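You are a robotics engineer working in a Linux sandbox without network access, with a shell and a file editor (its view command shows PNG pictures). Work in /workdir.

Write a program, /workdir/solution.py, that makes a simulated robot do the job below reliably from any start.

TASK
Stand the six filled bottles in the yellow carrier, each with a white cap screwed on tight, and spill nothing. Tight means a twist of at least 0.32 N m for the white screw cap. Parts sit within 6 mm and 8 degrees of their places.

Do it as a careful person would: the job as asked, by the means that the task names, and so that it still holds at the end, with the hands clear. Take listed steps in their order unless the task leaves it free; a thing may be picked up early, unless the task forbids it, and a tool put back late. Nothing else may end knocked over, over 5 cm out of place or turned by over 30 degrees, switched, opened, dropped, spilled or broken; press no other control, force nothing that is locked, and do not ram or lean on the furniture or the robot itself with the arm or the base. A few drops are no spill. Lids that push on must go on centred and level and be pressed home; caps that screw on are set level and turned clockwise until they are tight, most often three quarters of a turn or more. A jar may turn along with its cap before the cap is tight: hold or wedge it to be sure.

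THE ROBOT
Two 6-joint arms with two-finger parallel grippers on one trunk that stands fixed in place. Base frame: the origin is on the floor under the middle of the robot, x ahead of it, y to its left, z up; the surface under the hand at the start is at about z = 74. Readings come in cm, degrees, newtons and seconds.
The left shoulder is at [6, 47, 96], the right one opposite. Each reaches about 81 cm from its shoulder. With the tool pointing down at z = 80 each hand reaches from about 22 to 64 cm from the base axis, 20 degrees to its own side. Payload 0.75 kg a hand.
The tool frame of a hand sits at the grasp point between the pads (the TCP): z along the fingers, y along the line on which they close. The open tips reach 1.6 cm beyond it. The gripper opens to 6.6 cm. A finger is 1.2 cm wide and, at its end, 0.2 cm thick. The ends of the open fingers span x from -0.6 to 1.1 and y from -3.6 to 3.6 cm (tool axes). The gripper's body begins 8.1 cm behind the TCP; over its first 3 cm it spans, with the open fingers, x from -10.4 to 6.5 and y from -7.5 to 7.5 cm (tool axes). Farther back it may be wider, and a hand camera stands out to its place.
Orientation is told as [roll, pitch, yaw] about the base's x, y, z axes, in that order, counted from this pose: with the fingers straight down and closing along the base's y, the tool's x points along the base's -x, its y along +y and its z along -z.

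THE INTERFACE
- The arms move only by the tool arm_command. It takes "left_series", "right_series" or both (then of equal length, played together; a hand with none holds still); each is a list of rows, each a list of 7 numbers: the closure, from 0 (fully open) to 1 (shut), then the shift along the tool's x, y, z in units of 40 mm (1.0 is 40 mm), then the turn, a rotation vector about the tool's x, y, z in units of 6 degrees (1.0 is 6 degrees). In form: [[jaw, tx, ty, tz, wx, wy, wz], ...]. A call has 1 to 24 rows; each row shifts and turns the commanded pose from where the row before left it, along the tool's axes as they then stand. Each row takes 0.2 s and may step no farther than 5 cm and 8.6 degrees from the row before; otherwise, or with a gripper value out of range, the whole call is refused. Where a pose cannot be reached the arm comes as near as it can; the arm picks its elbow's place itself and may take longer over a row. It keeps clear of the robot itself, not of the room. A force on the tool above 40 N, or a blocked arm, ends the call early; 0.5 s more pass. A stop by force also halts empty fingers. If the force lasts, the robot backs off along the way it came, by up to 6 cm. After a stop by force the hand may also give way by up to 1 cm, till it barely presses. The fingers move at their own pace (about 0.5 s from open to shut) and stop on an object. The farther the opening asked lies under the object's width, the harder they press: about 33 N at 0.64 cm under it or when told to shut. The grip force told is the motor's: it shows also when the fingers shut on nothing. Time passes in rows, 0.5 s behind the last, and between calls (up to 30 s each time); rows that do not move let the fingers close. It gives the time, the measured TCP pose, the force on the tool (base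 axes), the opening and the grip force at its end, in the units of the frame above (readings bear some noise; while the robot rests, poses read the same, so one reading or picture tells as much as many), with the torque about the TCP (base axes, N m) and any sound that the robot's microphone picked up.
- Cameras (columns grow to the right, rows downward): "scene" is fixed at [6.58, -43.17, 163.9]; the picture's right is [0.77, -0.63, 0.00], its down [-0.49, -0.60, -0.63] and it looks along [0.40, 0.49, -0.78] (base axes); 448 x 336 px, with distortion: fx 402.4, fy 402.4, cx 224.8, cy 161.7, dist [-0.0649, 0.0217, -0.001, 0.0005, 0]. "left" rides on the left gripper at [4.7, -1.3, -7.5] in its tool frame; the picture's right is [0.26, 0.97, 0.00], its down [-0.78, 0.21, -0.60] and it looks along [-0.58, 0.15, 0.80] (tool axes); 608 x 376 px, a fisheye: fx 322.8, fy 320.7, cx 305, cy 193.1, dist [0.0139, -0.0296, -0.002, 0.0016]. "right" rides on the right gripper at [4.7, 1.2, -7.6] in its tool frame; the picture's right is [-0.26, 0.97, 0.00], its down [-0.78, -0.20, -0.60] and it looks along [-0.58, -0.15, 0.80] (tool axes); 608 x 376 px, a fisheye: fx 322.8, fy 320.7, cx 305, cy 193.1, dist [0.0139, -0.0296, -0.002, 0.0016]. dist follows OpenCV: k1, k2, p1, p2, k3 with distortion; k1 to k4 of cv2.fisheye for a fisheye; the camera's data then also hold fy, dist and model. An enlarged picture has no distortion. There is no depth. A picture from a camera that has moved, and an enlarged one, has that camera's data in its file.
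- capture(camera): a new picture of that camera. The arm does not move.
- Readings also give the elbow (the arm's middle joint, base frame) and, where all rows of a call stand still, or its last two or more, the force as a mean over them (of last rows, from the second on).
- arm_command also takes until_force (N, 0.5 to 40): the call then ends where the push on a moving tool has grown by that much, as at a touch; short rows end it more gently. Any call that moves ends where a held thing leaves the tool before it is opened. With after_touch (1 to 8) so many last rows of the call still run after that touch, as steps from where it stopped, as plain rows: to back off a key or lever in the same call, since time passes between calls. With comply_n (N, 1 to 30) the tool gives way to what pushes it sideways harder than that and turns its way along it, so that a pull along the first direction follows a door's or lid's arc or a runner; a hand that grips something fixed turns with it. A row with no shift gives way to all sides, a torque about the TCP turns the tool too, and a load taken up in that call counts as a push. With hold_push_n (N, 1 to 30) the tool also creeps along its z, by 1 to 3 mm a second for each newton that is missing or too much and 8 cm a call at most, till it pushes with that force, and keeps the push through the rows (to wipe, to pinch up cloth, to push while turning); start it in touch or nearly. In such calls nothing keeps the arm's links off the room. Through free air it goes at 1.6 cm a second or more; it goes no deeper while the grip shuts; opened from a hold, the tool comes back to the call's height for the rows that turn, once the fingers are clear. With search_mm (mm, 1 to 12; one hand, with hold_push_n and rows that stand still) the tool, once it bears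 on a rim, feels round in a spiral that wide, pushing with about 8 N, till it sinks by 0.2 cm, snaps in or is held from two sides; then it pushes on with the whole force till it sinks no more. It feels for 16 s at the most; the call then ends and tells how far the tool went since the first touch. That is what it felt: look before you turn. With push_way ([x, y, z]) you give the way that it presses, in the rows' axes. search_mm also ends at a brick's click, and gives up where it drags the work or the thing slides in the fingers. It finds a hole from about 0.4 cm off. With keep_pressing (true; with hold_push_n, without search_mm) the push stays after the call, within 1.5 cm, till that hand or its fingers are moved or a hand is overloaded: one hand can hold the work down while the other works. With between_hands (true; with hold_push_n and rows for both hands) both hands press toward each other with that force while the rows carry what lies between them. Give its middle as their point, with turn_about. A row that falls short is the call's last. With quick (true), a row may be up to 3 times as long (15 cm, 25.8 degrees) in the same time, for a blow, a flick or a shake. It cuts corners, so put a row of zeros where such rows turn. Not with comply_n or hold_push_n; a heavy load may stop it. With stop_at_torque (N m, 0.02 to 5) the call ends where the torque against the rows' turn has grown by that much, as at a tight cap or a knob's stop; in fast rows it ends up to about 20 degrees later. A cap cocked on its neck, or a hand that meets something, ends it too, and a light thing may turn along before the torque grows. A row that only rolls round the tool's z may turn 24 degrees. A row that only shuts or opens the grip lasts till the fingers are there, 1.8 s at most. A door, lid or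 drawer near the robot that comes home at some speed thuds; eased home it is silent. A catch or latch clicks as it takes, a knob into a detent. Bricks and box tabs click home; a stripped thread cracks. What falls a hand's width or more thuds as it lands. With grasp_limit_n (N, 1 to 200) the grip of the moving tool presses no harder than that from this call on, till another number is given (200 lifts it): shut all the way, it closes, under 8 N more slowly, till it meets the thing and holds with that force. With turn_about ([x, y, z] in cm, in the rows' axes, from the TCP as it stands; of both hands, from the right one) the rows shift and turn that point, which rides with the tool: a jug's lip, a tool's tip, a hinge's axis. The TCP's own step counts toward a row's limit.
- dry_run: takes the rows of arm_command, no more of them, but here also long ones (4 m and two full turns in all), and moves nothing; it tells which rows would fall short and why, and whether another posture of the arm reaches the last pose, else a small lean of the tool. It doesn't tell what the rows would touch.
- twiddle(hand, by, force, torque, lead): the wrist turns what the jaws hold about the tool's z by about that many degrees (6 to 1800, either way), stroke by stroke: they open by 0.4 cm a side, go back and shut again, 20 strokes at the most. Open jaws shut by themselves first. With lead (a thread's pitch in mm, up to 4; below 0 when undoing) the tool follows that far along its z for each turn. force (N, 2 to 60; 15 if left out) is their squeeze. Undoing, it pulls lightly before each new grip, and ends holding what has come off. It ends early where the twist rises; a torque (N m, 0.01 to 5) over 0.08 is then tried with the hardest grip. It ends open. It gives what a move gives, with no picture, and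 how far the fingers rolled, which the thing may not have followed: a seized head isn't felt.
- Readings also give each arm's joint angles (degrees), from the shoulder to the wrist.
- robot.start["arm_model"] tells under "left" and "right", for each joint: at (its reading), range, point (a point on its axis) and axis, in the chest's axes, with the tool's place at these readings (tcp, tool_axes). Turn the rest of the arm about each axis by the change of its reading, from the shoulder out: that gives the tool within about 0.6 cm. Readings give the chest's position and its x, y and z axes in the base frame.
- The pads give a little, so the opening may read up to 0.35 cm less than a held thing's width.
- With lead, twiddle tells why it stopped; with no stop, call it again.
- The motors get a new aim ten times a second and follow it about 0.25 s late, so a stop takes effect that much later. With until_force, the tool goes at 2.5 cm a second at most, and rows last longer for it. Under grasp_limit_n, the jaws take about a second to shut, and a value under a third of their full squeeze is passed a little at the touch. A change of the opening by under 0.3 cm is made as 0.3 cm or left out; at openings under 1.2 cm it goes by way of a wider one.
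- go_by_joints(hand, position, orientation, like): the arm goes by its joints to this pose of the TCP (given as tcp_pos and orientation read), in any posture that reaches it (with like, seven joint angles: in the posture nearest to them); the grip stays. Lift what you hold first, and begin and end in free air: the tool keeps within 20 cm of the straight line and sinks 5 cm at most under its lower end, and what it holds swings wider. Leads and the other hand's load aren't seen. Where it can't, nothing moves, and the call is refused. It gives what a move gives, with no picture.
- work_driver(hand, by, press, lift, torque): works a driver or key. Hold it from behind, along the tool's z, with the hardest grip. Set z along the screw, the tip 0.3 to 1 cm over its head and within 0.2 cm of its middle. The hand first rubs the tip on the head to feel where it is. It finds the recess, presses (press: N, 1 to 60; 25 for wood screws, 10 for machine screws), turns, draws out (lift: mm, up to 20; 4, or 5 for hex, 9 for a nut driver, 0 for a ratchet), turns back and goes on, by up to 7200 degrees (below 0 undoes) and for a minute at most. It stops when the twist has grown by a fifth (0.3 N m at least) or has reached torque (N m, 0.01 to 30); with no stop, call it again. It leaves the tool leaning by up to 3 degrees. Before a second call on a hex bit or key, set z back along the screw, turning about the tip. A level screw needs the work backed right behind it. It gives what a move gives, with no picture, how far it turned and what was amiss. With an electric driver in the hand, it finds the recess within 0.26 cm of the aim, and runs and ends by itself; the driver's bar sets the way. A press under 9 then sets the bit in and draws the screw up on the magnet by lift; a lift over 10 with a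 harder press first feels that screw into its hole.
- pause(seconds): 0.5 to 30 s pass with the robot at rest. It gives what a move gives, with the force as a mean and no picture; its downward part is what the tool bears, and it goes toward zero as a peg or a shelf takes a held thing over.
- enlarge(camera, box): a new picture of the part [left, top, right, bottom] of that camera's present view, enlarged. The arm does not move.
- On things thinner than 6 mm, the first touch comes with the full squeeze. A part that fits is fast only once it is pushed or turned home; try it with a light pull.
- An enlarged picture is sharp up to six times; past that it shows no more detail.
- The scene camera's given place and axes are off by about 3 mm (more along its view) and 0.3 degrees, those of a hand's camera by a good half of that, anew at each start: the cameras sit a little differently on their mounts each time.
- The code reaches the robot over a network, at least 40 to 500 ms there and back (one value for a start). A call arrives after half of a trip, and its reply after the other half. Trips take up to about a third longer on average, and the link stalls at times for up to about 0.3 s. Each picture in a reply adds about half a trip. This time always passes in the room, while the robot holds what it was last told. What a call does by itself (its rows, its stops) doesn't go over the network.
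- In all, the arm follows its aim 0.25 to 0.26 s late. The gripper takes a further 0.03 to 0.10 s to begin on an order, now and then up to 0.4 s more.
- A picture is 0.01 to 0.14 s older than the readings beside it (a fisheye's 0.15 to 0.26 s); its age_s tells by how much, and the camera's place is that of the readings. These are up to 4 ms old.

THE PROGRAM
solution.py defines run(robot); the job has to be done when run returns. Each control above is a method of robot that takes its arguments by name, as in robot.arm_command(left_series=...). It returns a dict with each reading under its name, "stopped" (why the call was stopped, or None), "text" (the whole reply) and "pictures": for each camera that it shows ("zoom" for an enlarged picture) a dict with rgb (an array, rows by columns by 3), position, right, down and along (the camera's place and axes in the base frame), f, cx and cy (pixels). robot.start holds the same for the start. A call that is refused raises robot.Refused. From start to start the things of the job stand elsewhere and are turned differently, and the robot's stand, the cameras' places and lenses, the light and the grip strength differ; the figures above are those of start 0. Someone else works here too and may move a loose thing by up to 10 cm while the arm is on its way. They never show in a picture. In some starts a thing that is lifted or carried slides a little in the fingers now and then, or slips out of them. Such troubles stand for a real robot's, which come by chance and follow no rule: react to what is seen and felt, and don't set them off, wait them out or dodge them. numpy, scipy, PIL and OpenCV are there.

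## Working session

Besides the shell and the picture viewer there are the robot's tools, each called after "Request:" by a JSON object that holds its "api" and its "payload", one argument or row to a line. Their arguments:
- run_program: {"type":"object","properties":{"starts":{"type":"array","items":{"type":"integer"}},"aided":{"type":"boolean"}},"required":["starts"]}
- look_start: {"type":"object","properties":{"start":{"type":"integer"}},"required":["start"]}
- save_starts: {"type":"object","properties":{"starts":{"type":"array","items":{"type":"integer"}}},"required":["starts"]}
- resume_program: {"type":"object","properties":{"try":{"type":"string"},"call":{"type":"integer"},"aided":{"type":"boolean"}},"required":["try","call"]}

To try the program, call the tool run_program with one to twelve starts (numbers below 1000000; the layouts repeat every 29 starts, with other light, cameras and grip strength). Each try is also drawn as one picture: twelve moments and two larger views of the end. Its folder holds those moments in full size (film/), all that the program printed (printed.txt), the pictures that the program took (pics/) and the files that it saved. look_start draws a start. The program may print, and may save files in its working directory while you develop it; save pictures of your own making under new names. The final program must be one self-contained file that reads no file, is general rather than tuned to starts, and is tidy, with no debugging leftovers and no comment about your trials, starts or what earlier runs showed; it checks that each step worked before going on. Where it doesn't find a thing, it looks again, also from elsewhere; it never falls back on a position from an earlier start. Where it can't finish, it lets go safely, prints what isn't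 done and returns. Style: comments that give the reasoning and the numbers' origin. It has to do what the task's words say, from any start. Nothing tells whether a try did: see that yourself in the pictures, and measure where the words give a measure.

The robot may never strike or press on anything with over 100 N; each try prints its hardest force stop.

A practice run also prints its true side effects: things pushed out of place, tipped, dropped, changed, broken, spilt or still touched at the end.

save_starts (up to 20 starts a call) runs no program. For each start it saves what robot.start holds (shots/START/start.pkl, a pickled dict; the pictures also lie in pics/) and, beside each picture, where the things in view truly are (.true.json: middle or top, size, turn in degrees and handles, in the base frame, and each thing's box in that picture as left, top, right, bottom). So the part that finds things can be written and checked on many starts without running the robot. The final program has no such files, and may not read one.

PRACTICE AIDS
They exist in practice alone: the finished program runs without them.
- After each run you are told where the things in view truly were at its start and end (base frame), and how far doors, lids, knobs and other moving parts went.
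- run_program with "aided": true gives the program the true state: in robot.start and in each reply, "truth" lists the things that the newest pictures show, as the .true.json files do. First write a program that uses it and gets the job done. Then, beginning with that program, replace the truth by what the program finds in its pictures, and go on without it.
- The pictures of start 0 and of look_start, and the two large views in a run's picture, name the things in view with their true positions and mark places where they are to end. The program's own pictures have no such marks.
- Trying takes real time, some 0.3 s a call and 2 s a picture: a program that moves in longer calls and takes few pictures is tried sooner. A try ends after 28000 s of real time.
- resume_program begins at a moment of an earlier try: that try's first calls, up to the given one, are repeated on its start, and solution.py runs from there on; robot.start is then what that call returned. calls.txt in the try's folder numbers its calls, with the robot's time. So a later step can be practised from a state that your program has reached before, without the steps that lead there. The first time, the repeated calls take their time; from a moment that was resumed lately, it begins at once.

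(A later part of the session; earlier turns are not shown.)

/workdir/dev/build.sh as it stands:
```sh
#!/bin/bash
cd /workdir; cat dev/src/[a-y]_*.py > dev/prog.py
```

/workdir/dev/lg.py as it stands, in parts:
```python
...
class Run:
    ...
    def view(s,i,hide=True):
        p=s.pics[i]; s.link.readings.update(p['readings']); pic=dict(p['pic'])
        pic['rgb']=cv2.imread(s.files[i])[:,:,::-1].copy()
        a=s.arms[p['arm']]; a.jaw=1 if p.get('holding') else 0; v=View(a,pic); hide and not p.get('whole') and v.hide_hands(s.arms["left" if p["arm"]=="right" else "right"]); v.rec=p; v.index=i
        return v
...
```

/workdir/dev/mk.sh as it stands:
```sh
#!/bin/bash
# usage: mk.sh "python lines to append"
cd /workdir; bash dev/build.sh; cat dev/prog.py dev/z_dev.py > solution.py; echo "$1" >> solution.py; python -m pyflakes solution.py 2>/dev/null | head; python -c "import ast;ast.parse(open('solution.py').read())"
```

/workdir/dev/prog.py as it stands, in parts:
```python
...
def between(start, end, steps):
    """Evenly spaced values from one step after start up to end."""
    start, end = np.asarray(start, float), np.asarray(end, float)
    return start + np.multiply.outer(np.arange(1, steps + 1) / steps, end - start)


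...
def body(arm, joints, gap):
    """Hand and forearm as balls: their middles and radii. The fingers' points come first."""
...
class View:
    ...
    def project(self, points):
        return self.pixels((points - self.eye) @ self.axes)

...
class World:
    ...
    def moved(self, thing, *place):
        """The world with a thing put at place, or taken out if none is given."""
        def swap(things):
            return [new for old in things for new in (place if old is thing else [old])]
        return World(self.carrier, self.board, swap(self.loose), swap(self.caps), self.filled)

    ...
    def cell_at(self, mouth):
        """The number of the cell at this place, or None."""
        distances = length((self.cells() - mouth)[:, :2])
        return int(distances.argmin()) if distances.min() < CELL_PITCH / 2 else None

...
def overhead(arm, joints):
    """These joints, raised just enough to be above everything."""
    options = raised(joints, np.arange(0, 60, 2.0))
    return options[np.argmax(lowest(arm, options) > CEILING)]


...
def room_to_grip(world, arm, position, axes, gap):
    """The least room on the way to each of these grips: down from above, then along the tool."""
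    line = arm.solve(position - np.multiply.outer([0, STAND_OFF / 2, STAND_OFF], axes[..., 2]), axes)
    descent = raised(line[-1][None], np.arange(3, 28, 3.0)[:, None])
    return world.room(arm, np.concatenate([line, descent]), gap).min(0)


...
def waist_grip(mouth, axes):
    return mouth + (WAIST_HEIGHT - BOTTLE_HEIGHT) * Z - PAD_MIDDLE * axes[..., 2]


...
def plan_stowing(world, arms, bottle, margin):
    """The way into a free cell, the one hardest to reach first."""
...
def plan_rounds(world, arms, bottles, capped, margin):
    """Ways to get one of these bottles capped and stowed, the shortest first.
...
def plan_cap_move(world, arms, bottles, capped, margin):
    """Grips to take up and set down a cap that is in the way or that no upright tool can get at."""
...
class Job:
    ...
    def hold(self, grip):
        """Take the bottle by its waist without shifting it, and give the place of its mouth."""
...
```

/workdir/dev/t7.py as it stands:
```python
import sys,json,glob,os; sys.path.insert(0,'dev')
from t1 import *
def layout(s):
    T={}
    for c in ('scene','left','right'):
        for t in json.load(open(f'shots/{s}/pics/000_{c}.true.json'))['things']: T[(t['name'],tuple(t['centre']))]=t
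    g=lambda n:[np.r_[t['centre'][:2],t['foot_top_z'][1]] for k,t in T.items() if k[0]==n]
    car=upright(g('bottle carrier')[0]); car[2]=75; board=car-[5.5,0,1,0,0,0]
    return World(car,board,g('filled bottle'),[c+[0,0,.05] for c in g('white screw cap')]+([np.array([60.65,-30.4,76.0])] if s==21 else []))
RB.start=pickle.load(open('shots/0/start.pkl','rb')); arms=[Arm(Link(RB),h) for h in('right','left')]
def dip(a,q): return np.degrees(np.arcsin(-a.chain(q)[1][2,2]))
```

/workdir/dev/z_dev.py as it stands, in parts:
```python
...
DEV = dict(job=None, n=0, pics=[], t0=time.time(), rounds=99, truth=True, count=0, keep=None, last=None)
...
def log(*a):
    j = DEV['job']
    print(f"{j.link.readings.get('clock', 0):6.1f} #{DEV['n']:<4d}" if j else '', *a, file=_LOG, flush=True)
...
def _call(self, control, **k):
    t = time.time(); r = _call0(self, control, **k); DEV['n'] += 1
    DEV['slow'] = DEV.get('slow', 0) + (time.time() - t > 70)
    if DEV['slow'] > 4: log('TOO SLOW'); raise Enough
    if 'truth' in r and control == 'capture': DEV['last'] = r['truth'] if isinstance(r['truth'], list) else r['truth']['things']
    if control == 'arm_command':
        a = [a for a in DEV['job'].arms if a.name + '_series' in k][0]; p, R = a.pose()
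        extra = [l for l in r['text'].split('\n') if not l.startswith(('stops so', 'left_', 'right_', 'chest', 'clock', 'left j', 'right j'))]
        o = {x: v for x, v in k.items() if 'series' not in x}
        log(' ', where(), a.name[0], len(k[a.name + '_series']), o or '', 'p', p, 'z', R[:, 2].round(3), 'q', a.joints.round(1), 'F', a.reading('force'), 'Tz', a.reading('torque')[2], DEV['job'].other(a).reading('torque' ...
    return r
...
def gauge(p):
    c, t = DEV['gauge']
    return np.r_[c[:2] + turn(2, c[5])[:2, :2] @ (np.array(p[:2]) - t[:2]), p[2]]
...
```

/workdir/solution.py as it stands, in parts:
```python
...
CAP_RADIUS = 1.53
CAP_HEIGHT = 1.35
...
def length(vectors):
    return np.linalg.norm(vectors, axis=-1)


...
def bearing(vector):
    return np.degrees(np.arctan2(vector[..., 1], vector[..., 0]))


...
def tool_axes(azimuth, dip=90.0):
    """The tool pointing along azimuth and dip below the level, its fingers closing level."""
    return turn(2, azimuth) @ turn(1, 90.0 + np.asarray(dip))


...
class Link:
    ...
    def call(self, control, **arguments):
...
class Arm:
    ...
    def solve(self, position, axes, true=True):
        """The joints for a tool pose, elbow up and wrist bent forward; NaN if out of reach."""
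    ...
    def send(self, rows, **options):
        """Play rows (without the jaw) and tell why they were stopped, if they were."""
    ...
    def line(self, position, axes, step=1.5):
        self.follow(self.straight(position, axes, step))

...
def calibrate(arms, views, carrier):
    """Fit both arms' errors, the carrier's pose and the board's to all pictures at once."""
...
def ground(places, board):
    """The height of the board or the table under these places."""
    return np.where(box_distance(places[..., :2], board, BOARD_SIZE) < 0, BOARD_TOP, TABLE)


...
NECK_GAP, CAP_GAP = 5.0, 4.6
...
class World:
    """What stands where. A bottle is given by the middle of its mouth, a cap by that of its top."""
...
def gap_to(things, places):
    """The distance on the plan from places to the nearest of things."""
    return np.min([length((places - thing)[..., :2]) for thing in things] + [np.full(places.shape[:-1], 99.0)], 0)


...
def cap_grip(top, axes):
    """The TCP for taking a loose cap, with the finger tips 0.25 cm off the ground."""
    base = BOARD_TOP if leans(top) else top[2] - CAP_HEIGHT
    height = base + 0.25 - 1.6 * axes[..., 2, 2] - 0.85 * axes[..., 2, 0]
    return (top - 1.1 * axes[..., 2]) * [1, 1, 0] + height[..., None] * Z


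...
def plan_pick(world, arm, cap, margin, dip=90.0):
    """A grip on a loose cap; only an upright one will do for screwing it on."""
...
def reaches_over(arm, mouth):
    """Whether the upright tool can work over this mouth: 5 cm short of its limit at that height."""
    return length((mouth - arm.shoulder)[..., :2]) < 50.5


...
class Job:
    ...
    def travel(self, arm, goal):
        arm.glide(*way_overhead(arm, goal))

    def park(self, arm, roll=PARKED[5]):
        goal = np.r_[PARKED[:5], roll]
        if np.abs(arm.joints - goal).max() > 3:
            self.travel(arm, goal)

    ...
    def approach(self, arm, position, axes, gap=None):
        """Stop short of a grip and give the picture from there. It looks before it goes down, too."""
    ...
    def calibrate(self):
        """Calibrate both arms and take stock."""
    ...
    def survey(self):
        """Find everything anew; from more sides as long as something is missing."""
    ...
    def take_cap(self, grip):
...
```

View /workdir/start0/pics/000_scene.png

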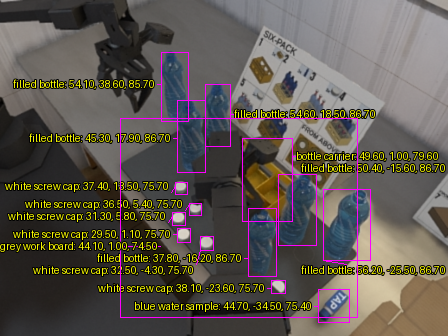

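```bash
cd /workdir; sed -i "s/if DEV\['slow'\] > 4: log('TOO SLOW'); raise Enough/if DEV['slow'] > 25 and not any(a.holding for a in DEV['job'].arms): log('TOO SLOW'); raise Enough/" dev/z_dev.py
cat > dev/x_drop.py <<'EOF'
def all_caps():
    j = DEV['job']; j.link.call('capture', camera='scene')
    return [(gauge(t['centre']).round(1).tolist(), t['tilt']) for t in DEV['last'] if t['name'] == 'white screw cap']
def _work(self):
    self.calibrate()
    rng = np.random.default_rng(int(abs(self.world.carrier[1]) * 1000))
    for n in range(6):
        cap = self.world.caps[0]
        arm = self.arms[int(cap[1] > 0)]
        pick = plan_pick(self.world, arm, cap, 1.0)
        if not pick:
            self.world.caps.pop(0); continue
        try: self.take_cap(pick)
        except Trouble:
            self.world.caps = [c for c in self.world.caps if c is not cap]; self.park(arm); continue
        spots, room = self.world.spots(2.0, CAP_RADIUS, CAP_HEIGHT)
        good = reaches_over(arm, spots) & (gap_to(self.world.bottles, spots) > 9) & (spots[:, 0] > self.world.board[0] - 9)
        spot = spots[good][np.argmax(room[good] + rng.random(good.sum()) * 3)]
        h = (104, 96, 104, 90, 104, 104)[n]
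        axes = tool_axes(bearing(spot - arm.shoulder) + 10)
        self.travel(arm, arm.solve(np.r_[spot[:2], 104], axes))
        if h < 104: arm.line(np.r_[spot[:2], h], axes)
        # let go while moving and turning a little
        arm.jaw = 1 - 4.6 / 6.6
        v = rng.normal(size=2); v = v / length(v) * 0.3
        arm.send([[v[0], v[1], -0.1, 0, 0, 1.0]] * 3)
        r = self.link.call('pause', seconds=3)
        self.park(arm)
        log('DROP', h, spot, all_caps())
    self.survey()
    log('END', all_caps())
    # close views of all caps
    for c, tilt in all_caps():
        c = np.array(c); arm = self.arms[int(c[1] > 0)]
        top = np.r_[c[:2], ground(c, self.world.board) + CAP_HEIGHT]
        w = World(self.world.carrier, self.world.board, self.world.loose)
        pick = c[2] > 70 and plan_pick(w, arm, top, 0.8)
        if pick:
            try:
                v = self.approach(arm, cap_grip(top, pick.axes), pick.axes, CAP_GAP); log('CLOSE', v.index, c, tilt)
            except Trouble as t: log(t)
            self.park(arm)
Job.work = _work
EOF
bash dev/mk.sh "$(cat dev/x_drop.py)"; tail -3 solution.py
```

```text
            except Trouble as t: log(t)
            self.park(arm)
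Job.work = _work
```

Request:
{"api": "run_program", "payload": {
  "starts": [0,3,13,28],
  "aided": true
}}

```text
start 0: the program ran to its end; ended at 512 s after 245 calls; force stops 0; side effects: none; picture: runs/021_start0/film.png
truly, at the start (base frame, cm): filled bottle middle [54.6, 18.5, 86.7], turned -90.0 degrees; filled bottle middle [54.1, 38.6, 85.7], turned -49.0 degrees; filled bottle middle [45.3, 17.9, 86.7], turned 104.0 degrees; filled bottle middle [50.4, -15.6, 86.7], turned -166.0 degrees; filled bottle middle [56.2, -25.5, 86.7], turned -45.0 degrees; filled bottle middle [37.8, -16.2, 86.7], turned 70.0 degrees; white screw cap middle [29.5, 1.1, 75.7], turned 98.0 degrees; white screw cap middle [37.4, 13.5, 75.7], turned -100.0 degrees; white screw cap middle [36.5, 5.4, 75.7], turned 70.0 degrees; white screw cap middle [31.3, 5.8, 75.7], turned -88.0 degrees; white screw cap middle [38.1, -23.6, 75.7], turned -163.0 degrees; white screw cap middle [32.5, -4.3, 75.7], turned -128.0 degrees; grey work board middle [44.1, 1.0, 74.5], turned -90.0 degrees; bottle carrier middle [49.6, 1.0, 79.6], turned -90.0 degrees; blue water sample middle [44.7, -34.5, 75.4], turned -178.0 degrees; brown sample box left front ear middle [35.9, -43.2, 74.1], turned to -0.0 degrees (shut 90.0, open 0.0)
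truly, at the end (base frame, cm): filled bottle middle [54.6, 18.5, 86.7], turned -90.0 degrees; filled bottle middle [54.1, 38.6, 85.7], turned -49.0 degrees; filled bottle middle [45.3, 17.9, 86.7], turned 104.0 degrees; filled bottle middle [50.4, -15.6, 86.7], turned -166.0 degrees; filled bottle middle [56.2, -25.5, 86.7], turned -45.0 degrees; filled bottle middle [37.8, -16.2, 86.7], turned 70.0 degrees; white screw cap middle [36.9, 30.7, 78.4], turned 140.0 degrees; white screw cap middle [37.4, 13.5, 75.7], turned -100.0 degrees; white screw cap middle [37.0, 30.3, 75.7], turned 44.0 degrees; white screw cap middle [37.0, 30.4, 77.0], turned -3.0 degrees; white screw cap middle [38.1, -23.6, 75.7], turned -163.0 degrees; white screw cap middle [47.3, -24.1, 75.7], turned 123.0 degrees
truly, parts that move: brown sample box left front ear turns from 90 (shut) to 0 (open) degrees: -0 at the start, -0 to -0 on the way, -0 at the end; brown sample box left side turns from 90 (shut) to 0 (open) degrees: 0 at the start, 0 to 0 on the way, 0 at the end; brown sample box left back ear turns from 90 (shut) to 0 (open) degrees: 0 at the start, 0 to 0 on the way, 0 at the end; brown sample box left lid wing turns from 90 (shut) to 0 (open) degrees: 0 at the start, 0 to 0 on the way, 0 at the end; brown sample box lid turns from 90 (shut) to 0 (open) degrees: -0 at the start, -0 to -0 on the way, -0 at the end; brown sample box lid flap turns from 90 (shut) to 0 (open) degrees: 0 at the start, 0 to 0 on the way, 0 at the end
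Not done: 6 of the bottles are not capped and in the carrier.
filled 0 real 537

start 3: the program ran to its end; ended at 499 s after 239 calls; force stops 0; side effects: six cap on the floor; picture: runs/021_start3/film.png
truly, at the start (base frame, cm): filled bottle middle [51.5, 18.7, 86.7], turned -16.0 degrees; filled bottle middle [54.9, 29.1, 86.7], turned 155.0 degrees; filled bottle middle [32.6, 1.2, 86.7], turned -154.0 degrees; filled bottle middle [54.6, -16.5, 86.7], turned -90.0 degrees; filled bottle middle [51.6, -26.0, 86.7], turned -90.0 degrees; filled bottle middle [44.6, -19.0, 86.7], turned -90.0 degrees; white screw cap middle [30.9, 17.7, 75.7], turned 57.0 degrees; white screw cap middle [30.0, 26.8, 75.7], turned -56.0 degrees; white screw cap middle [30.4, -23.4, 75.7], turned -105.0 degrees; white screw cap middle [32.4, 10.6, 75.7], turned -11.0 degrees; white screw cap middle [29.3, -17.8, 75.7], turned -169.0 degrees; white screw cap middle [34.1, -11.9, 75.7], turned -126.0 degrees; grey work board middle [44.1, 1.0, 74.5], turned -90.0 degrees; bottle carrier middle [49.6, 1.0, 79.6], turned -90.0 degrees; blue water sample middle [44.7, -34.5, 75.4], turned -178.0 degrees; brown sample box left front ear middle [35.9, -43.2, 74.1], turned to -0.0 degrees (shut 90.0, open 0.0)
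truly, at the end (base frame, cm): 
truly, parts that move: brown sample box left front ear turns from 90 (shut) to 0 (open) degrees: -0 at the start, -0 to -0 on the way, -0 at the end; brown sample box left side turns from 90 (shut) to 0 (open) degrees: 0 at the start, 0 to 0 on the way, 0 at the end; brown sample box left back ear turns from 90 (shut) to 0 (open) degrees: 0 at the start, 0 to 0 on the way, 0 at the end; brown sample box left lid wing turns from 90 (shut) to 0 (open) degrees: 0 at the start, 0 to 0 on the way, 0 at the end; brown sample box front wall turns from 90 (shut) to 0 (open) degrees: -0 at the start, -0 to -0 on the way, -0 at the end
Not done: 6 of the bottles are not capped and in the carrier.
filled 0 real 523

start 13: the program ran to its end; ended at 311 s after 149 calls; force stops 0; side effects: none; picture: runs/021_start13/film.png
truly, at the start (base frame, cm): filled bottle middle [54.6, 18.5, 86.7], turned -90.0 degrees; filled bottle middle [54.1, 38.6, 85.7], turned 33.0 degrees; filled bottle middle [32.3, 27.9, 86.7], turned 49.0 degrees; filled bottle middle [54.6, -16.5, 86.7], turned -90.0 degrees; filled bottle middle [51.6, -26.0, 86.7], turned -90.0 degrees; filled bottle middle [44.6, -19.0, 86.7], turned -90.0 degrees; white screw cap middle [37.1, 18.7, 75.7], turned 83.0 degrees; white screw cap middle [42.7, 24.4, 75.7], turned -113.0 degrees; white screw cap middle [38.7, -2.4, 75.7], turned 144.0 degrees; white screw cap middle [35.7, -17.7, 75.7], turned -4.0 degrees; white screw cap middle [33.2, 12.8, 75.7], turned -156.0 degrees; white screw cap middle [33.4, -22.3, 75.7], turned 6.0 degrees; blue water sample middle [44.6, -34.5, 75.4], turned -178.0 degrees; bottle carrier middle [49.6, 1.0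, 79.6], turned -90.0 degrees; grey work board middle [44.1, 1.0, 74.5], turned -90.0 degrees; brown sample box left front ear middle [35.9, -43.2, 74.1], turned to -0.0 degrees (shut 90.0, open 0.0)
truly, at the end (base frame, cm): filled bottle middle [54.6, 18.5, 86.7], turned -90.0 degrees; filled bottle middle [54.1, 38.6, 85.7], turned 33.0 degrees; filled bottle middle [32.3, 27.9, 86.7], turned 49.0 degrees; filled bottle middle [54.6, -16.5, 86.7], turned -90.0 degrees; filled bottle middle [51.6, -26.0, 86.7], turned -90.0 degrees; filled bottle middle [44.6, -19.0, 86.7], turned -90.0 degrees; white screw cap middle [37.1, 18.7, 75.7], turned 83.0 degrees; white screw cap middle [42.7, 24.4, 75.7], turned -113.0 degrees; white screw cap middle [38.7, -2.4, 75.7], turned 144.0 degrees; white screw cap middle [35.7, -17.7, 75.7], turned -4.0 degrees; white screw cap middle [49.2, 28.3, 75.7], turned 166.0 degrees; white screw cap middle [37.0, -28.3, 75.7], turned -10.0 degrees
truly, parts that move: brown sample box left front ear turns from 90 (shut) to 0 (open) degrees: -0 at the start, -0 to -0 on the way, -0 at the end; brown sample box left side turns from 90 (shut) to 0 (open) degrees: 0 at the start, 0 to 0 on the way, 0 at the end; brown sample box left back ear turns from 90 (shut) to 0 (open) degrees: 0 at the start, 0 to 0 on the way, 0 at the end; brown sample box left lid wing turns from 90 (shut) to 0 (open) degrees: 0 at the start, 0 to 0 on the way, 0 at the end
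Not done: 6 of the bottles are not capped and in the carrier.
filled 0 real 328

start 28: the program ran to its end; ended at 458 s after 209 calls; force stops 0; side effects: none; picture: runs/021_start28/film.png
truly, at the start (base frame, cm): filled bottle middle [54.6, 18.5, 86.7], turned -90.0 degrees; filled bottle middle [57.7, 27.5, 86.7], turned -152.0 degrees; filled bottle middle [36.2, -1.6, 86.7], turned 173.0 degrees; filled bottle middle [54.6, -16.5, 86.7], turned -90.0 degrees; filled bottle middle [51.6, -26.0, 86.7], turned -90.0 degrees; filled bottle middle [43.3, -23.5, 86.7], turned -168.0 degrees; white screw cap middle [30.9, 5.7, 75.7], turned -62.0 degrees; white screw cap middle [39.2, 25.9, 75.7], turned -48.0 degrees; white screw cap middle [32.3, 23.3, 75.7], turned -142.0 degrees; white screw cap middle [35.5, -8.6, 75.7], turned -174.0 degrees; white screw cap middle [32.1, -24.8, 75.7], turned -139.0 degrees; white screw cap middle [34.1, -13.8, 75.7], turned -54.0 degrees; bottle carrier middle [49.6, 1.0, 79.6], turned -90.0 degrees; grey work board middle [44.1, 1.0, 74.5], turned -90.0 degrees; blue water sample middle [44.7, -34.5, 75.4], turned -178.0 degrees; brown sample box left front ear middle [35.9, -43.2, 74.1], turned to -0.0 degrees (shut 90.0, open 0.0)
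truly, at the end (base frame, cm): 
truly, parts that move: brown sample box left front ear turns from 90 (shut) to 0 (open) degrees: -0 at the start, -0 to -0 on the way, -0 at the end; brown sample box left side turns from 90 (shut) to 0 (open) degrees: 0 at the start, 0 to 0 on the way, 0 at the end; brown sample box left back ear turns from 90 (shut) to 0 (open) degrees: 0 at the start, 0 to 0 on the way, 0 at the end; brown sample box left lid wing turns from 90 (shut) to 0 (open) degrees: 0 at the start, 0 to 0 on the way, 0 at the end
Not done: 6 of the bottles are not capped and in the carrier.
filled 0 real 468
```

```bash
cd /workdir; for s in 0 3 13 28; do echo == $s; grep -E "DROP|END|CLOSE|TROUBLE|STOCK" runs/021_start$s/log.txt | cut -c1-300; grep -c thud runs/021_start$s/log.txt; done
```

```text
== 0
 153.4 #72   STOCK True [49.82  1.36 75.    0.    0.    0.71] bottles [[38.2, -16.0, 98.4], [50.8, -15.2, 98.4], [45.3, 18.2, 98.4], [56.7, -25.1, 98.4], [54.6, 18.9, 98.4], [53.8, 39.0, 97.4]] capped 0 filled [] caps [[36.6, 5.6, 76.4], [32.8, -4.2, 76.4], [37.4, 13.7, 76.4], [31.4, 5.9, 76.4], [29
 204.7 #89   DROP 104 [36.53 30.39 76.35] [([29.7, 1.2, 75.7], 0), ([37.5, 13.7, 75.7], 0), ([36.7, 30.5, 75.7], 0), ([31.5, 5.9, 75.7], 0), ([38.6, -23.4, 75.7], 0), ([32.8, -4.2, 75.7], 0)]
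 240.3 #109  DROP 96 [ 47.71 -23.79  76.35] [([29.7, 1.2, 75.7], 0), ([37.5, 13.7, 75.7], 0), ([36.7, 30.5, 75.7], 0), ([31.5, 5.9, 75.7], 0), ([38.6, -23.4, 75.7], 0), ([47.8, -23.8, 75.7], 0)]
 273.1 #127  DROP 90 [36.53 30.39 76.35] [([29.7, 1.2, 75.7], 0), ([37.5, 13.7, 75.7], 0), ([36.7, 30.5, 75.7], 0), ([36.6, 30.5, 77.0], 0), ([38.6, -23.4, 75.7], 0), ([47.8, -23.8, 75.7], 0)]
 302.0 #144  DROP 104 [36.53 30.39 76.35] [([36.8, 30.9, 78.4], 0), ([37.5, 13.7, 75.7], 0), ([36.9, 30.5, 75.7], 0), ([36.9, 30.6, 77.0], 0), ([38.6, -23.4, 75.7], 0), ([47.8, -23.8, 75.7], 0)]
 333.4 #167  STOCK False [49.83  1.4  75.    0.    0.    0.62] bottles [[45.3, 18.2, 98.4], [38.2, -16.0, 98.4], [50.8, -15.3, 98.4], [53.7, 39.0, 97.4], [56.7, -25.1, 98.4], [54.5, 18.9, 98.4]] capped 0 filled [] caps [[37.4, 13.7, 76.4], [47.7, -23.8, 76.4], [38.6, -23.4, 76.4]]
 458.7 #219  STOCK False [49.83  1.35 75.    0.    0.    0.71] bottles [[38.2, -16.0, 98.4], [50.8, -15.2, 98.4], [45.3, 18.2, 98.4], [54.6, 18.9, 98.4], [56.7, -25.1, 98.4], [53.8, 39.0, 97.4]] capped 0 filled [] caps [[37.4, 13.7, 76.4], [47.7, -23.8, 76.4], [38.6, -23.4, 76.4], [36.8, 30.4, 75.4]
 458.7 #220  END [([36.8, 30.9, 78.4], 0), ([37.5, 13.7, 75.7], 0), ([36.9, 30.5, 75.7], 0), ([36.9, 30.6, 77.0], 0), ([38.6, -23.4, 75.7], 0), ([47.8, -23.8, 75.7], 0)]
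 482.9 #228  CLOSE 49 [36.8 30.9 78.4] 0
 495.3 #236  CLOSE 51 [36.9 30.5 75.7] 0
 508.0 #244  CLOSE 53 [36.9 30.6 77. ] 0
4
== 3
 153.6 #72   STOCK True [50.55  0.8  75.    0.    0.   -0.32] bottles [[52.5, 18.5, 98.4], [33.5, 1.1, 98.4], [56.0, 28.9, 98.4], [55.5, -16.7, 98.4], [45.4, -19.2, 98.4], [52.4, -26.2, 98.4]] capped 0 filled [] caps [[35.0, -12.0, 76.4], [30.1, -17.9, 76.4], [31.2, -23.5, 76.4], [31.1, 26.7, 76.4],
 208.4 #91   DROP 104 [ 39.57 -28.3   76.35] [([31.9, 17.6, 75.7], 0), ([31.1, 26.7, 75.7], 0), ([31.2, -23.5, 75.7], 0), ([33.4, 10.5, 75.7], 0), ([30.1, -17.9, 75.7], 0), ([41.1, -28.7, 75.7], 0)]
 239.6 #109  DROP 96 [ 39.58 -26.29  76.35] [([31.9, 17.6, 75.7], 0), ([31.1, 26.7, 75.7], 0), ([31.2, -23.5, 75.7], 0), ([33.4, 10.5, 75.7], 0), ([38.2, -22.0, 75.7], 180), ([41.1, -28.8, 75.7], 0)]
 267.6 #127  DROP 104 [ 39.57 -28.3   76.35] []
 299.4 #146  DROP 90 [39.87 30.04 76.35] []
 326.7 #163  DROP 104 [37.76 30.05 76.35] []
 356.8 #185  STOCK False [50.57  0.82 75.    0.    0.   -0.4 ] bottles [[56.0, 28.9, 98.4], [52.5, 18.5, 98.4], [45.4, -19.2, 98.4], [55.4, -16.7, 98.4], [52.4, -26.2, 98.4], [33.5, 1.1, 98.4]] capped 0 filled [] caps [[39.8, 29.6, 76.4], [41.1, -28.7, 76.4], [38.2, -22.1, 76.4], [33.4, 10.5, 76.4]]
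 482.2 #237  STOCK False [50.55  0.8  75.    0.    0.   -0.32] bottles [[52.5, 18.5, 98.4], [33.5, 1.1, 98.4], [55.5, -16.7, 98.4], [56.0, 28.9, 98.4], [45.4, -19.2, 98.4], [52.4, -26.2, 98.4]] capped 0 filled [] caps [[41.1, -28.7, 76.4], [39.8, 29.6, 76.4], [33.4, 10.5, 76.4], [38.1, -22.1, 76.4]]
 482.2 #238  END []
5
== 13
 159.7 #72   STOCK True [49.71  1.2  75.    0.    0.    0.23] bottles [[54.6, 18.7, 98.4], [54.0, 38.9, 97.4], [54.8, -16.3, 98.4], [32.3, 28.1, 98.4], [44.7, -18.8, 98.4], [51.7, -25.8, 98.4]] capped 0 filled [] caps [[38.8, -2.3, 76.4], [35.8, -17.6, 76.4], [33.2, 12.9, 76.4], [42.7, 24.6, 76.4], 
 215.0 #91   DROP 104 [49.31 28.35 76.35] [([37.1, 18.8, 75.7], 0), ([42.7, 24.6, 75.7], 0), ([38.8, -2.2, 75.7], 0), ([35.9, -17.6, 75.7], 0), ([49.2, 28.5, 75.7], 0), ([33.6, -22.2, 75.7], 0)]
 244.6 #109  DROP 104 [ 36.89 -28.02  76.35] [([37.1, 18.8, 75.7], 0), ([42.7, 24.6, 75.7], 0), ([38.8, -2.2, 75.7], 0), ([35.9, -17.6, 75.7], 0), ([49.2, 28.5, 75.7], 0), ([37.2, -28.2, 75.7], 0)]
 277.0 #131  STOCK True [49.73  1.2  75.    0.    0.    0.12] bottles [[54.0, 38.8, 97.4], [54.6, 18.7, 98.4], [32.3, 28.0, 98.4], [44.7, -18.8, 98.4], [54.7, -16.3, 98.4], [51.7, -25.9, 98.4]] capped 0 filled [] caps [[38.8, -2.3, 76.4], [42.7, 24.6, 76.4], [37.1, 18.8, 76.4], [35.8, -17.6, 76.4], 
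 277.0 #132  END [([37.1, 18.8, 75.7], 0), ([42.7, 24.6, 75.7], 0), ([38.8, -2.2, 75.7], 0), ([35.9, -17.6, 75.7], 0), ([49.2, 28.5, 75.7], 0), ([37.2, -28.2, 75.7], 0)]
 291.2 #140  CLOSE 31 [49.2 28.5 75.7] 0
 305.7 #148  CLOSE 33 [ 37.2 -28.2  75.7] 0
2
== 28
 159.4 #74   STOCK True [49.91  0.72 75.    0.    0.   -0.35] bottles [[36.4, -1.8, 98.4], [54.8, -16.8, 98.4], [54.9, 18.2, 98.4], [58.1, 27.2, 98.4], [51.7, -26.3, 98.4], [43.4, -23.7, 98.4]] capped 0 filled [] caps [[32.7, 23.1, 76.4], [31.2, 5.5, 76.4], [39.6, 25.7, 76.4], [35.7, -8.8, 76.4], [3
 211.4 #91   DROP 104 [37.09 15.9  76.35] [([31.2, 5.5, 75.7], 0), ([39.7, 25.7, 75.7], 0), ([32.7, 17.5, 75.7], 180), ([35.7, -8.8, 75.7], 0), ([32.3, -25.0, 75.7], 0), ([34.3, -14.0, 75.7], 0)]
 239.4 #108  DROP 104 [37.16 29.98 76.35] []
 249.1 #115  TROUBLE take_cap the cap is not where it should be
 282.9 #133  DROP 104 [ 36.94 -16.29  76.35] []
 314.3 #155  STOCK False [49.94  0.75 75.    0.    0.   -0.28] bottles [[54.9, 18.2, 98.4], [58.1, 27.2, 98.4], [43.4, -23.7, 98.4], [54.8, -16.8, 98.4], [36.5, -1.8, 98.4], [51.7, -26.3, 98.4]] capped 0 filled [] caps [[38.9, -17.2, 76.4], [33.4, -13.4, 76.4], [32.7, 17.5, 76.4], [35.7, -8.8, 76.4]
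 442.2 #207  STOCK False [49.91  0.73 75.    0.    0.   -0.33] bottles [[36.4, -1.8, 98.4], [54.8, -16.8, 98.4], [58.1, 27.2, 98.4], [54.9, 18.2, 98.4], [51.7, -26.3, 98.4], [43.4, -23.8, 98.4]] capped 0 filled [] caps [[31.2, 5.5, 76.4], [35.7, -8.8, 76.4], [38.9, -17.2, 76.4], [33.4, -13.4, 76.4],
 442.2 #208  END []
3
```

```bash
cd /workdir; grep STOCK runs/021_start28/log.txt | tail -1 | sed 's/.*caps/caps/'; python - <<'EOF'
import cv2,glob,numpy as np
ims=[cv2.imread(sorted(glob.glob(f'runs/021_start{s}/film/*.png'))[-1]) for s in (3,28)]
print(ims[0].shape)
cv2.imwrite('dev/a.png',np.hstack(ims))
EOF
```

```text
caps [[31.2, 5.5, 76.4], [35.7, -8.8, 76.4], [38.9, -17.2, 76.4], [33.4, -13.4, 76.4], [32.7, 17.5, 76.4]]
(400, 640, 3)
```

View /workdir/runs/021_start28/film.png

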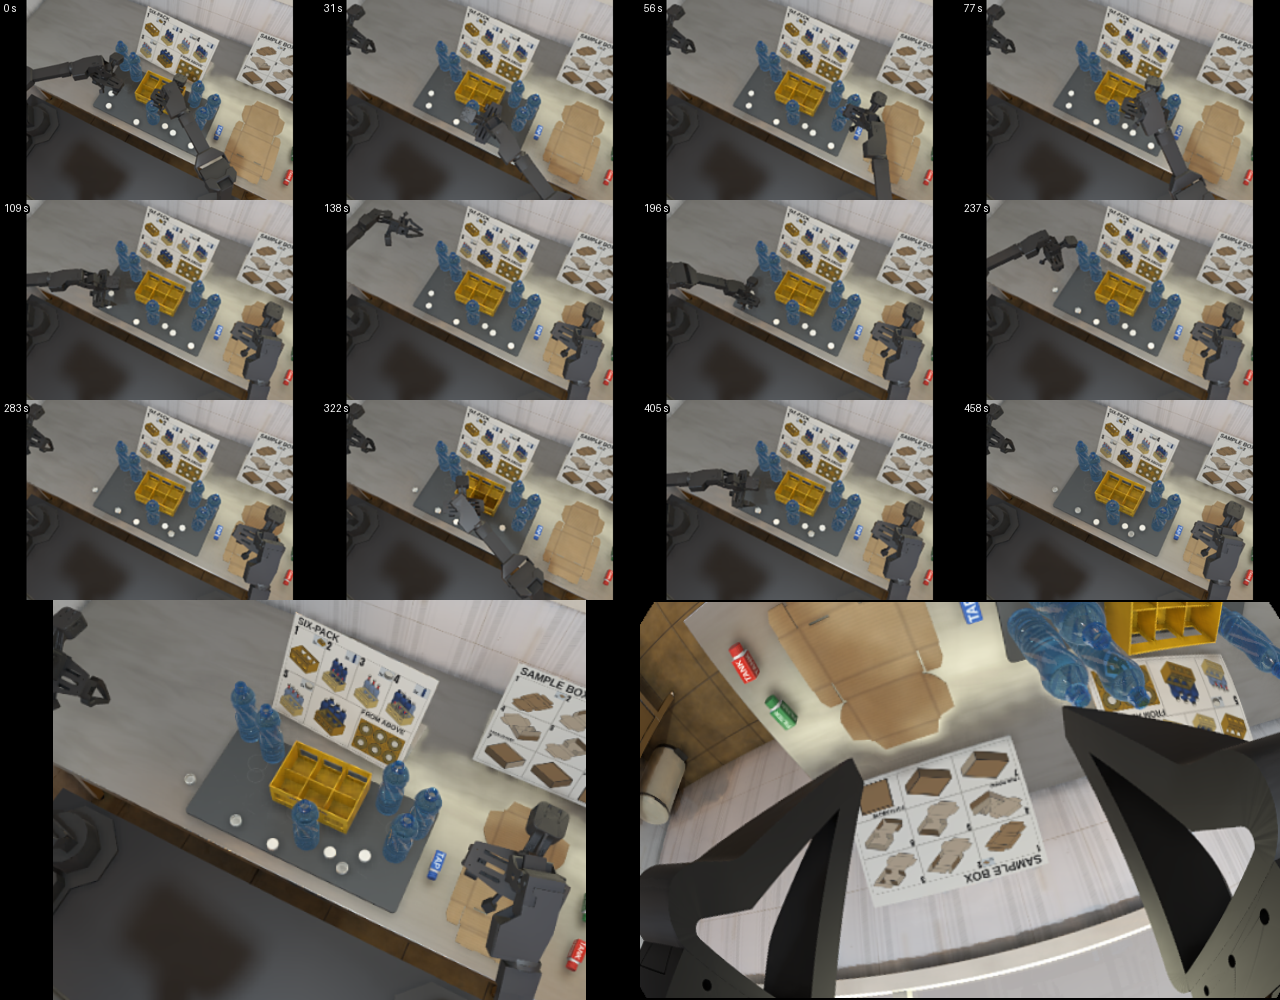

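```bash
cd /workdir; cat > dev/v3.py <<'EOF'
import sys; sys.path.insert(0,'dev')
from lg import *
R=Run(sys.argv[1]); pts=eval(sys.argv[2]); a,b=int(sys.argv[3]),int(sys.argv[4])
rows=[]
for p in pts:
    row=[]
    for i in range(a,min(b,len(R.pics))):
        v=R.view(i); u=v.project(np.array(p,float)).round().astype(int)
        s=int(2.8*v.picture['f']/length(v.eye-p))
        if s<u[0]<608-s and s<u[1]<376-s and not v.hidden[u[1],u[0]]:
            im=cv2.resize(v.picture['rgb'][u[1]-s:u[1]+s,u[0]-s:u[0]+s,::-1],(100,100),interpolation=cv2.INTER_CUBIC)
            cv2.putText(im,f'{i} {length(v.eye-p):.0f}',(2,10),0,0.35,(0,255,255)); row.append(im)
    row=row[:12]; row+= [np.zeros((100,100,3),np.uint8)]*(12-len(row)); rows.append(np.hstack(row))
cv2.imwrite('dev/a.png',np.vstack(rows))
EOF
grep -E "LOOK" runs/021_start28/log.txt | awk '{print $4,$5,$6}' | tr '\n' ';' | cut -c1-1500; python dev/v3.py 021_start28 "[[31.2,5.5,76.4],[38.9,-17.2,76.4],[33.4,-13.4,76.4],[32.7,17.5,76.4],[35,36,75.4]]" 29 60
```

```text
0 _work.calibrate.look_from right;1 _work.calibrate.look_from right;2 _work.calibrate.look_from right;3 _work.calibrate.look_from right;4 _work.calibrate.look_from right;5 _work.calibrate.look_from right;6 _work.calibrate.look_from right;7 calibrate.sweep.look_from right;8 calibrate.sweep.look_from right;9 calibrate.sweep.look_from right;10 _work.calibrate.look_from left;11 _work.calibrate.look_from left;12 _work.calibrate.look_from left;13 _work.calibrate.look_from left;14 _work.calibrate.look_from left;15 _work.calibrate.look_from left;16 _work.calibrate.look_from left;17 calibrate.sweep.look_from left;18 calibrate.sweep.look_from left;19 calibrate.sweep.look_from left;20 _work.take_cap.approach left;21 _work.take_cap.approach left;22 _work.take_cap.approach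 left;23 _work.take_cap.approach left;24 _work.take_cap.approach right;25 _work.take_cap.approach right;26 _work.take_cap.approach right;27 _work.take_cap.approach right;28 survey.sweep.look_from right;29 survey.sweep.look_from right;30 survey.sweep.look_from right;31 survey.sweep.look_from left;32 survey.sweep.look_from left;33 survey.sweep.look_from left;34 survey.circle.look_from right;35 survey.circle.look_from right;36 survey.circle.look_from right;37 survey.circle.look_from right;38 survey.circle.look_from right;39 survey.circle.look_from right;40 survey.circle.look_from right;41 survey.circle.look_from left;42 survey.circle.look_from left;43 survey.circle.look_from left;44 survey.circle.look_from left;45 survey.ci
```

View /workdir/dev/a.png

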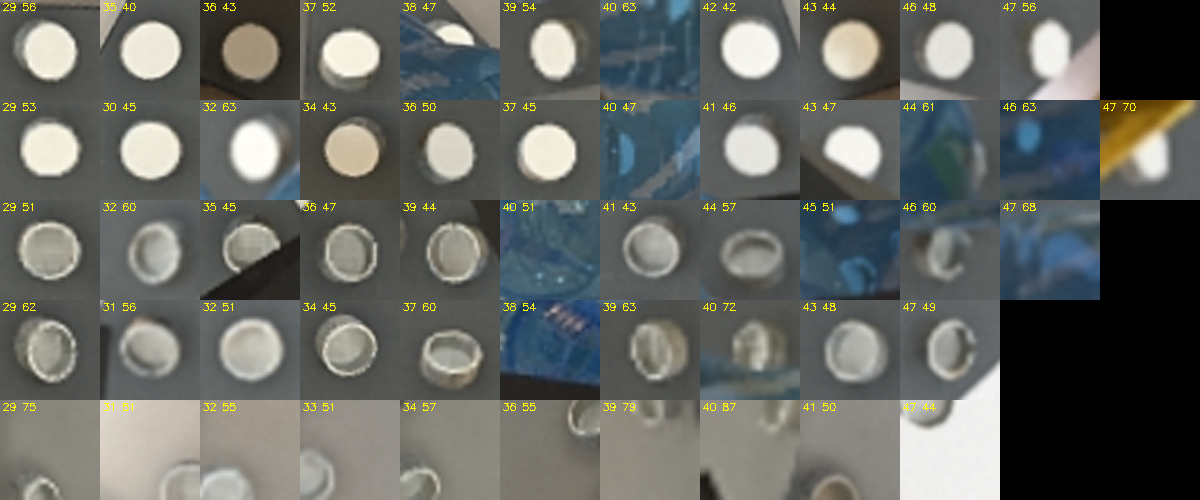

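```bash
cd /workdir; cat dev/t8.py; echo ------; cat dev/t13.py; cat dev/sub.py
```

```text
import sys; sys.path.insert(0,'dev')
from t7 import *
def perturb(w,rng):
    while True:
        isb=rng.random()<.6; t=(w.loose if isb else w.caps)[rng.integers(5)]; a=rng.uniform(0,360); p=t+turn(2,a)[:,0]*rng.uniform(4,10)
        o=w.moved(t); r=BOTTLE_RADIUS if isb else CAP_RADIUS
        if box_distance(p[:2],w.board,BOARD_SIZE)<-r and gap_to(o.bottles,p)>r+4.2 and gap_to(o.caps,p)>r+2.5 and box_distance(p[:2],w.carrier,CARRIER_SIZE)>r+1:
            p[2]=BOARD_TOP+(BOTTLE_HEIGHT if isb else CAP_HEIGHT); return w.moved(t,p)
def sim(w):
    o=''; T=time.time(); n=0
    while w.loose and w.caps:
        r=g=None
        for m in (1.2,0.6):
            r=next(plan_rounds(w,arms,w.loose,False,m),None)
            if r: break
            g=plan_cap_move(w,arms,w.loose,False,m)
            if g: break
        if g:
            o+=f' c{g[0].arm.name[0]}{np.degrees(np.arcsin(-g[0].axes[2,2])):.0f}'; w=w.moved(g[0].thing,g[1].thing); n+=1
            if n>8: return o+' LOOP'
            continue
        if not r: return o+f' STUCK {np.array(w.loose)[:,:2].round(1).tolist()} caps {np.array(w.caps)[:,:2].round(1).tolist()}'
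        carry,cp=r; b=cp.hold.thing
        if carry: w=w.moved(carry.bottle,carry.goal); o+=f" <{carry.path[:,1].max():.0f}>" if carry.path[:,1].max()>26 else ""
        w=w.moved(cp.pick.thing); st=plan_stowing(w,arms,b,m); w=w.moved(b); w.filled.add(w.cell_at(st.goal))
        o+=f' {"!" if m<1 else ""}{carry.arm.name[0] if carry else "-"}{cp.capper.name[0]}{st.arm.name[0]}'+(f'({st.path[-1,1]:.0f},{st.path[-1,2]:.0f})' if st.path[-1,1]>30 else '')
    return o+f' t{time.time()-T:.0f}'
if __name__=='__main__':
  for s in map(int,sys.argv[2:]):
    w=layout(s)
    if int(sys.argv[1]): w=perturb(w,np.random.default_rng(s+100*int(sys.argv[1])))
    print(s,w.carrier[:2],sim(w),flush=True)
------
# re-run stock-taking on the first survey of old runs
import sys; sys.path.insert(0,'dev')
from lg import *
for run in sys.argv[1:]:
    R=Run(run); idx=[i for i,p in enumerate(R.pics) if p['world'] is None]; w=R.pics[idx[-1]+1]['world']
    views=[R.view(i) for i in idx]; L,C=find_things(views,w['carrier'],w['board'],[],[])
    print(run,len(L),len(C),[np.round(c,1).tolist() for c in C if c[2]<76.3],flush=True)
def sub(f,*pairs):
    s=open('/workdir/dev/src/'+f).read()
    for a,b in pairs:
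        assert s.count(a)==1,(f,a,s.count(a))
        s=s.replace(a,b)
    open('/workdir/dev/src/'+f,'w').write(s)
```

```bash
cd /workdir; cp -r dev/src dev/src_v3; cat > dev/t14.py <<'EOF'
import sys; sys.path.insert(0,'dev')
from t7 import *
def rb(arm,joints,other,oj):
    (points, radii), (others, other_radii) = body(arm, joints, CAP_GAP), body(other, oj, 5.0)
    return (length(points[..., None, :] - others) - radii[:, None] - other_radii).min()
def clear(w,cp,axes,cap):
    arm,h=cp.capper,cp.hold
    hj=h.arm.solve(waist_grip(h.thing,h.axes),h.axes)
    low=arm.solve(cap_grip(cap,axes),axes); near=arm.solve(cap_grip(cap,axes)+6*Z,axes); top=overhead(arm,near)
    ax=tool_axes(bearing(h.thing-arm.shoulder)+150); bs=arm.solve(h.thing-ax@[2,0,6.],ax)
    return rb(arm,np.vstack([low,near,between(near,top,6)]),h.arm,hj), rb(arm,between(top,overhead(arm,bs),8),h.arm,hj)
def sim(w):
    o=''; n=0
    while w.loose and w.caps:
        r=g=None
        for m in (1.2,0.6):
            r=next(plan_rounds(w,arms,w.loose,False,m),None)
            if r: break
            g=plan_cap_move(w,arms,w.loose,False,m)
            if g: break
        if g: o+=' c'; w=w.moved(g[0].thing,g[1].thing); continue
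        carry,cp=r; b=cp.hold.thing
        if carry: w=w.moved(carry.bottle,carry.goal)
        a=clear(w,cp,cp.pick.axes,cp.pick.thing)
        cap=cp.pick.thing; axes=tool_axes(bearing(cap-cp.capper.shoulder)+np.arange(0,360,15.)); room=room_to_grip(w.moved(cap),cp.capper,cap_grip(cap,axes),axes,CAP_GAP)
        best=max(min(clear(w,cp,x,cap)) for x in axes[room>m])
        o+=f' [{a[0]:.0f},{a[1]:.0f}|{best:.0f}]'
        w=w.moved(cp.pick.thing); st=plan_stowing(w,arms,b,m); w=w.moved(b); w.filled.add(w.cell_at(st.goal))
    return o
for s in map(int,sys.argv[1:]): print(s,sim(layout(s)),flush=True)
EOF
cat dev/t7.py; (timeout 550 python dev/t14.py 0 1 2 3 4 5 6 7 > /tmp/a.txt &  timeout 550 python dev/t14.py 8 9 10 11 12 13 14 16 > /tmp/b.txt; wait); cat /tmp/a.txt /tmp/b.txt
```

```text
import sys,json,glob,os; sys.path.insert(0,'dev')
from t1 import *
def layout(s):
    T={}
    for c in ('scene','left','right'):
        for t in json.load(open(f'shots/{s}/pics/000_{c}.true.json'))['things']: T[(t['name'],tuple(t['centre']))]=t
    g=lambda n:[np.r_[t['centre'][:2],t['foot_top_z'][1]] for k,t in T.items() if k[0]==n]
    car=upright(g('bottle carrier')[0]); car[2]=75; board=car-[5.5,0,1,0,0,0]
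    return World(car,board,g('filled bottle'),[c+[0,0,.05] for c in g('white screw cap')]+([np.array([60.65,-30.4,76.0])] if s==21 else []))
RB.start=pickle.load(open('shots/0/start.pkl','rb')); arms=[Arm(Link(RB),h) for h in('right','left')]
def dip(a,q): return np.degrees(np.arcsin(-a.chain(q)[1][2,2]))
0  [-4,2|-4] [-3,3|-3] [-4,2|-4] [-4,1|-4] [1,6|2] c [-4,1|-4]
1  [-2,2|-2] [-3,4|-3] c [-4,3|-4] c [-4,1|-3] c [-4,3|-4] c [5,6|6]
2  [-4,1|-3] [3,7|4] c [5,10|6] c [-3,1|-2] c [6,6|6] c [-3,1|-3]
3  [5,7|6] [-7,1|-7] [-6,1|-6] [-2,5|-2] [0,6|1] [5,10|6]
4  [5,7|5] [-4,4|-4] [4,5|5] [-2,3|-2] [17,7|7] c [-3,3|-3]
5  [0,5|0] [5,5|5] [23,5|5] c [-7,1|-7] c [-4,3|-4] c [-7,0|-7]
6  [-4,1|-4] [10,8|8] [-4,2|-4] [4,8|5] c [-2,3|-2] c [5,9|6]
7  [-4,2|-3] [3,8|4] [-1,5|-1] [-0,6|0] c [-4,1|-4] c [-7,2|-7]
8  [-3,1|-3] [-3,3|-3] [11,10|10] [5,9|6] [2,9|4] c [-5,1|-5]
9  [-3,2|-3] [-6,2|-6] [14,8|8] [-5,1|-5] [2,8|2] c [5,9|6]
10  [10,7|7] [7,5|5] c [-3,2|-3] [-4,2|-4] c [-4,3|-4] c [4,9|5]
11  [-1,2|-1] [-3,1|-2] [-4,3|-4] [-4,2|-4] [9,10|10] c [-1,2|-0]
12  [-8,1|-8] [-8,1|-8] [0,6|1] [-2,4|-2] [3,9|4] c [6,5|5]
13  [-2,5|-2] [4,9|7] [1,8|1] [3,7|4] [-6,2|-6] c [-4,1|-3]
14  [-4,2|-4] [-5,1|-5] [12,7|7] [-4,5|-4] [5,6|6] c [-8,0|-8]
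16  [-2,2|-2] [-2,4|-2] [6,7|6] [12,7|7] [3,6|5] c [5,9|7]
```

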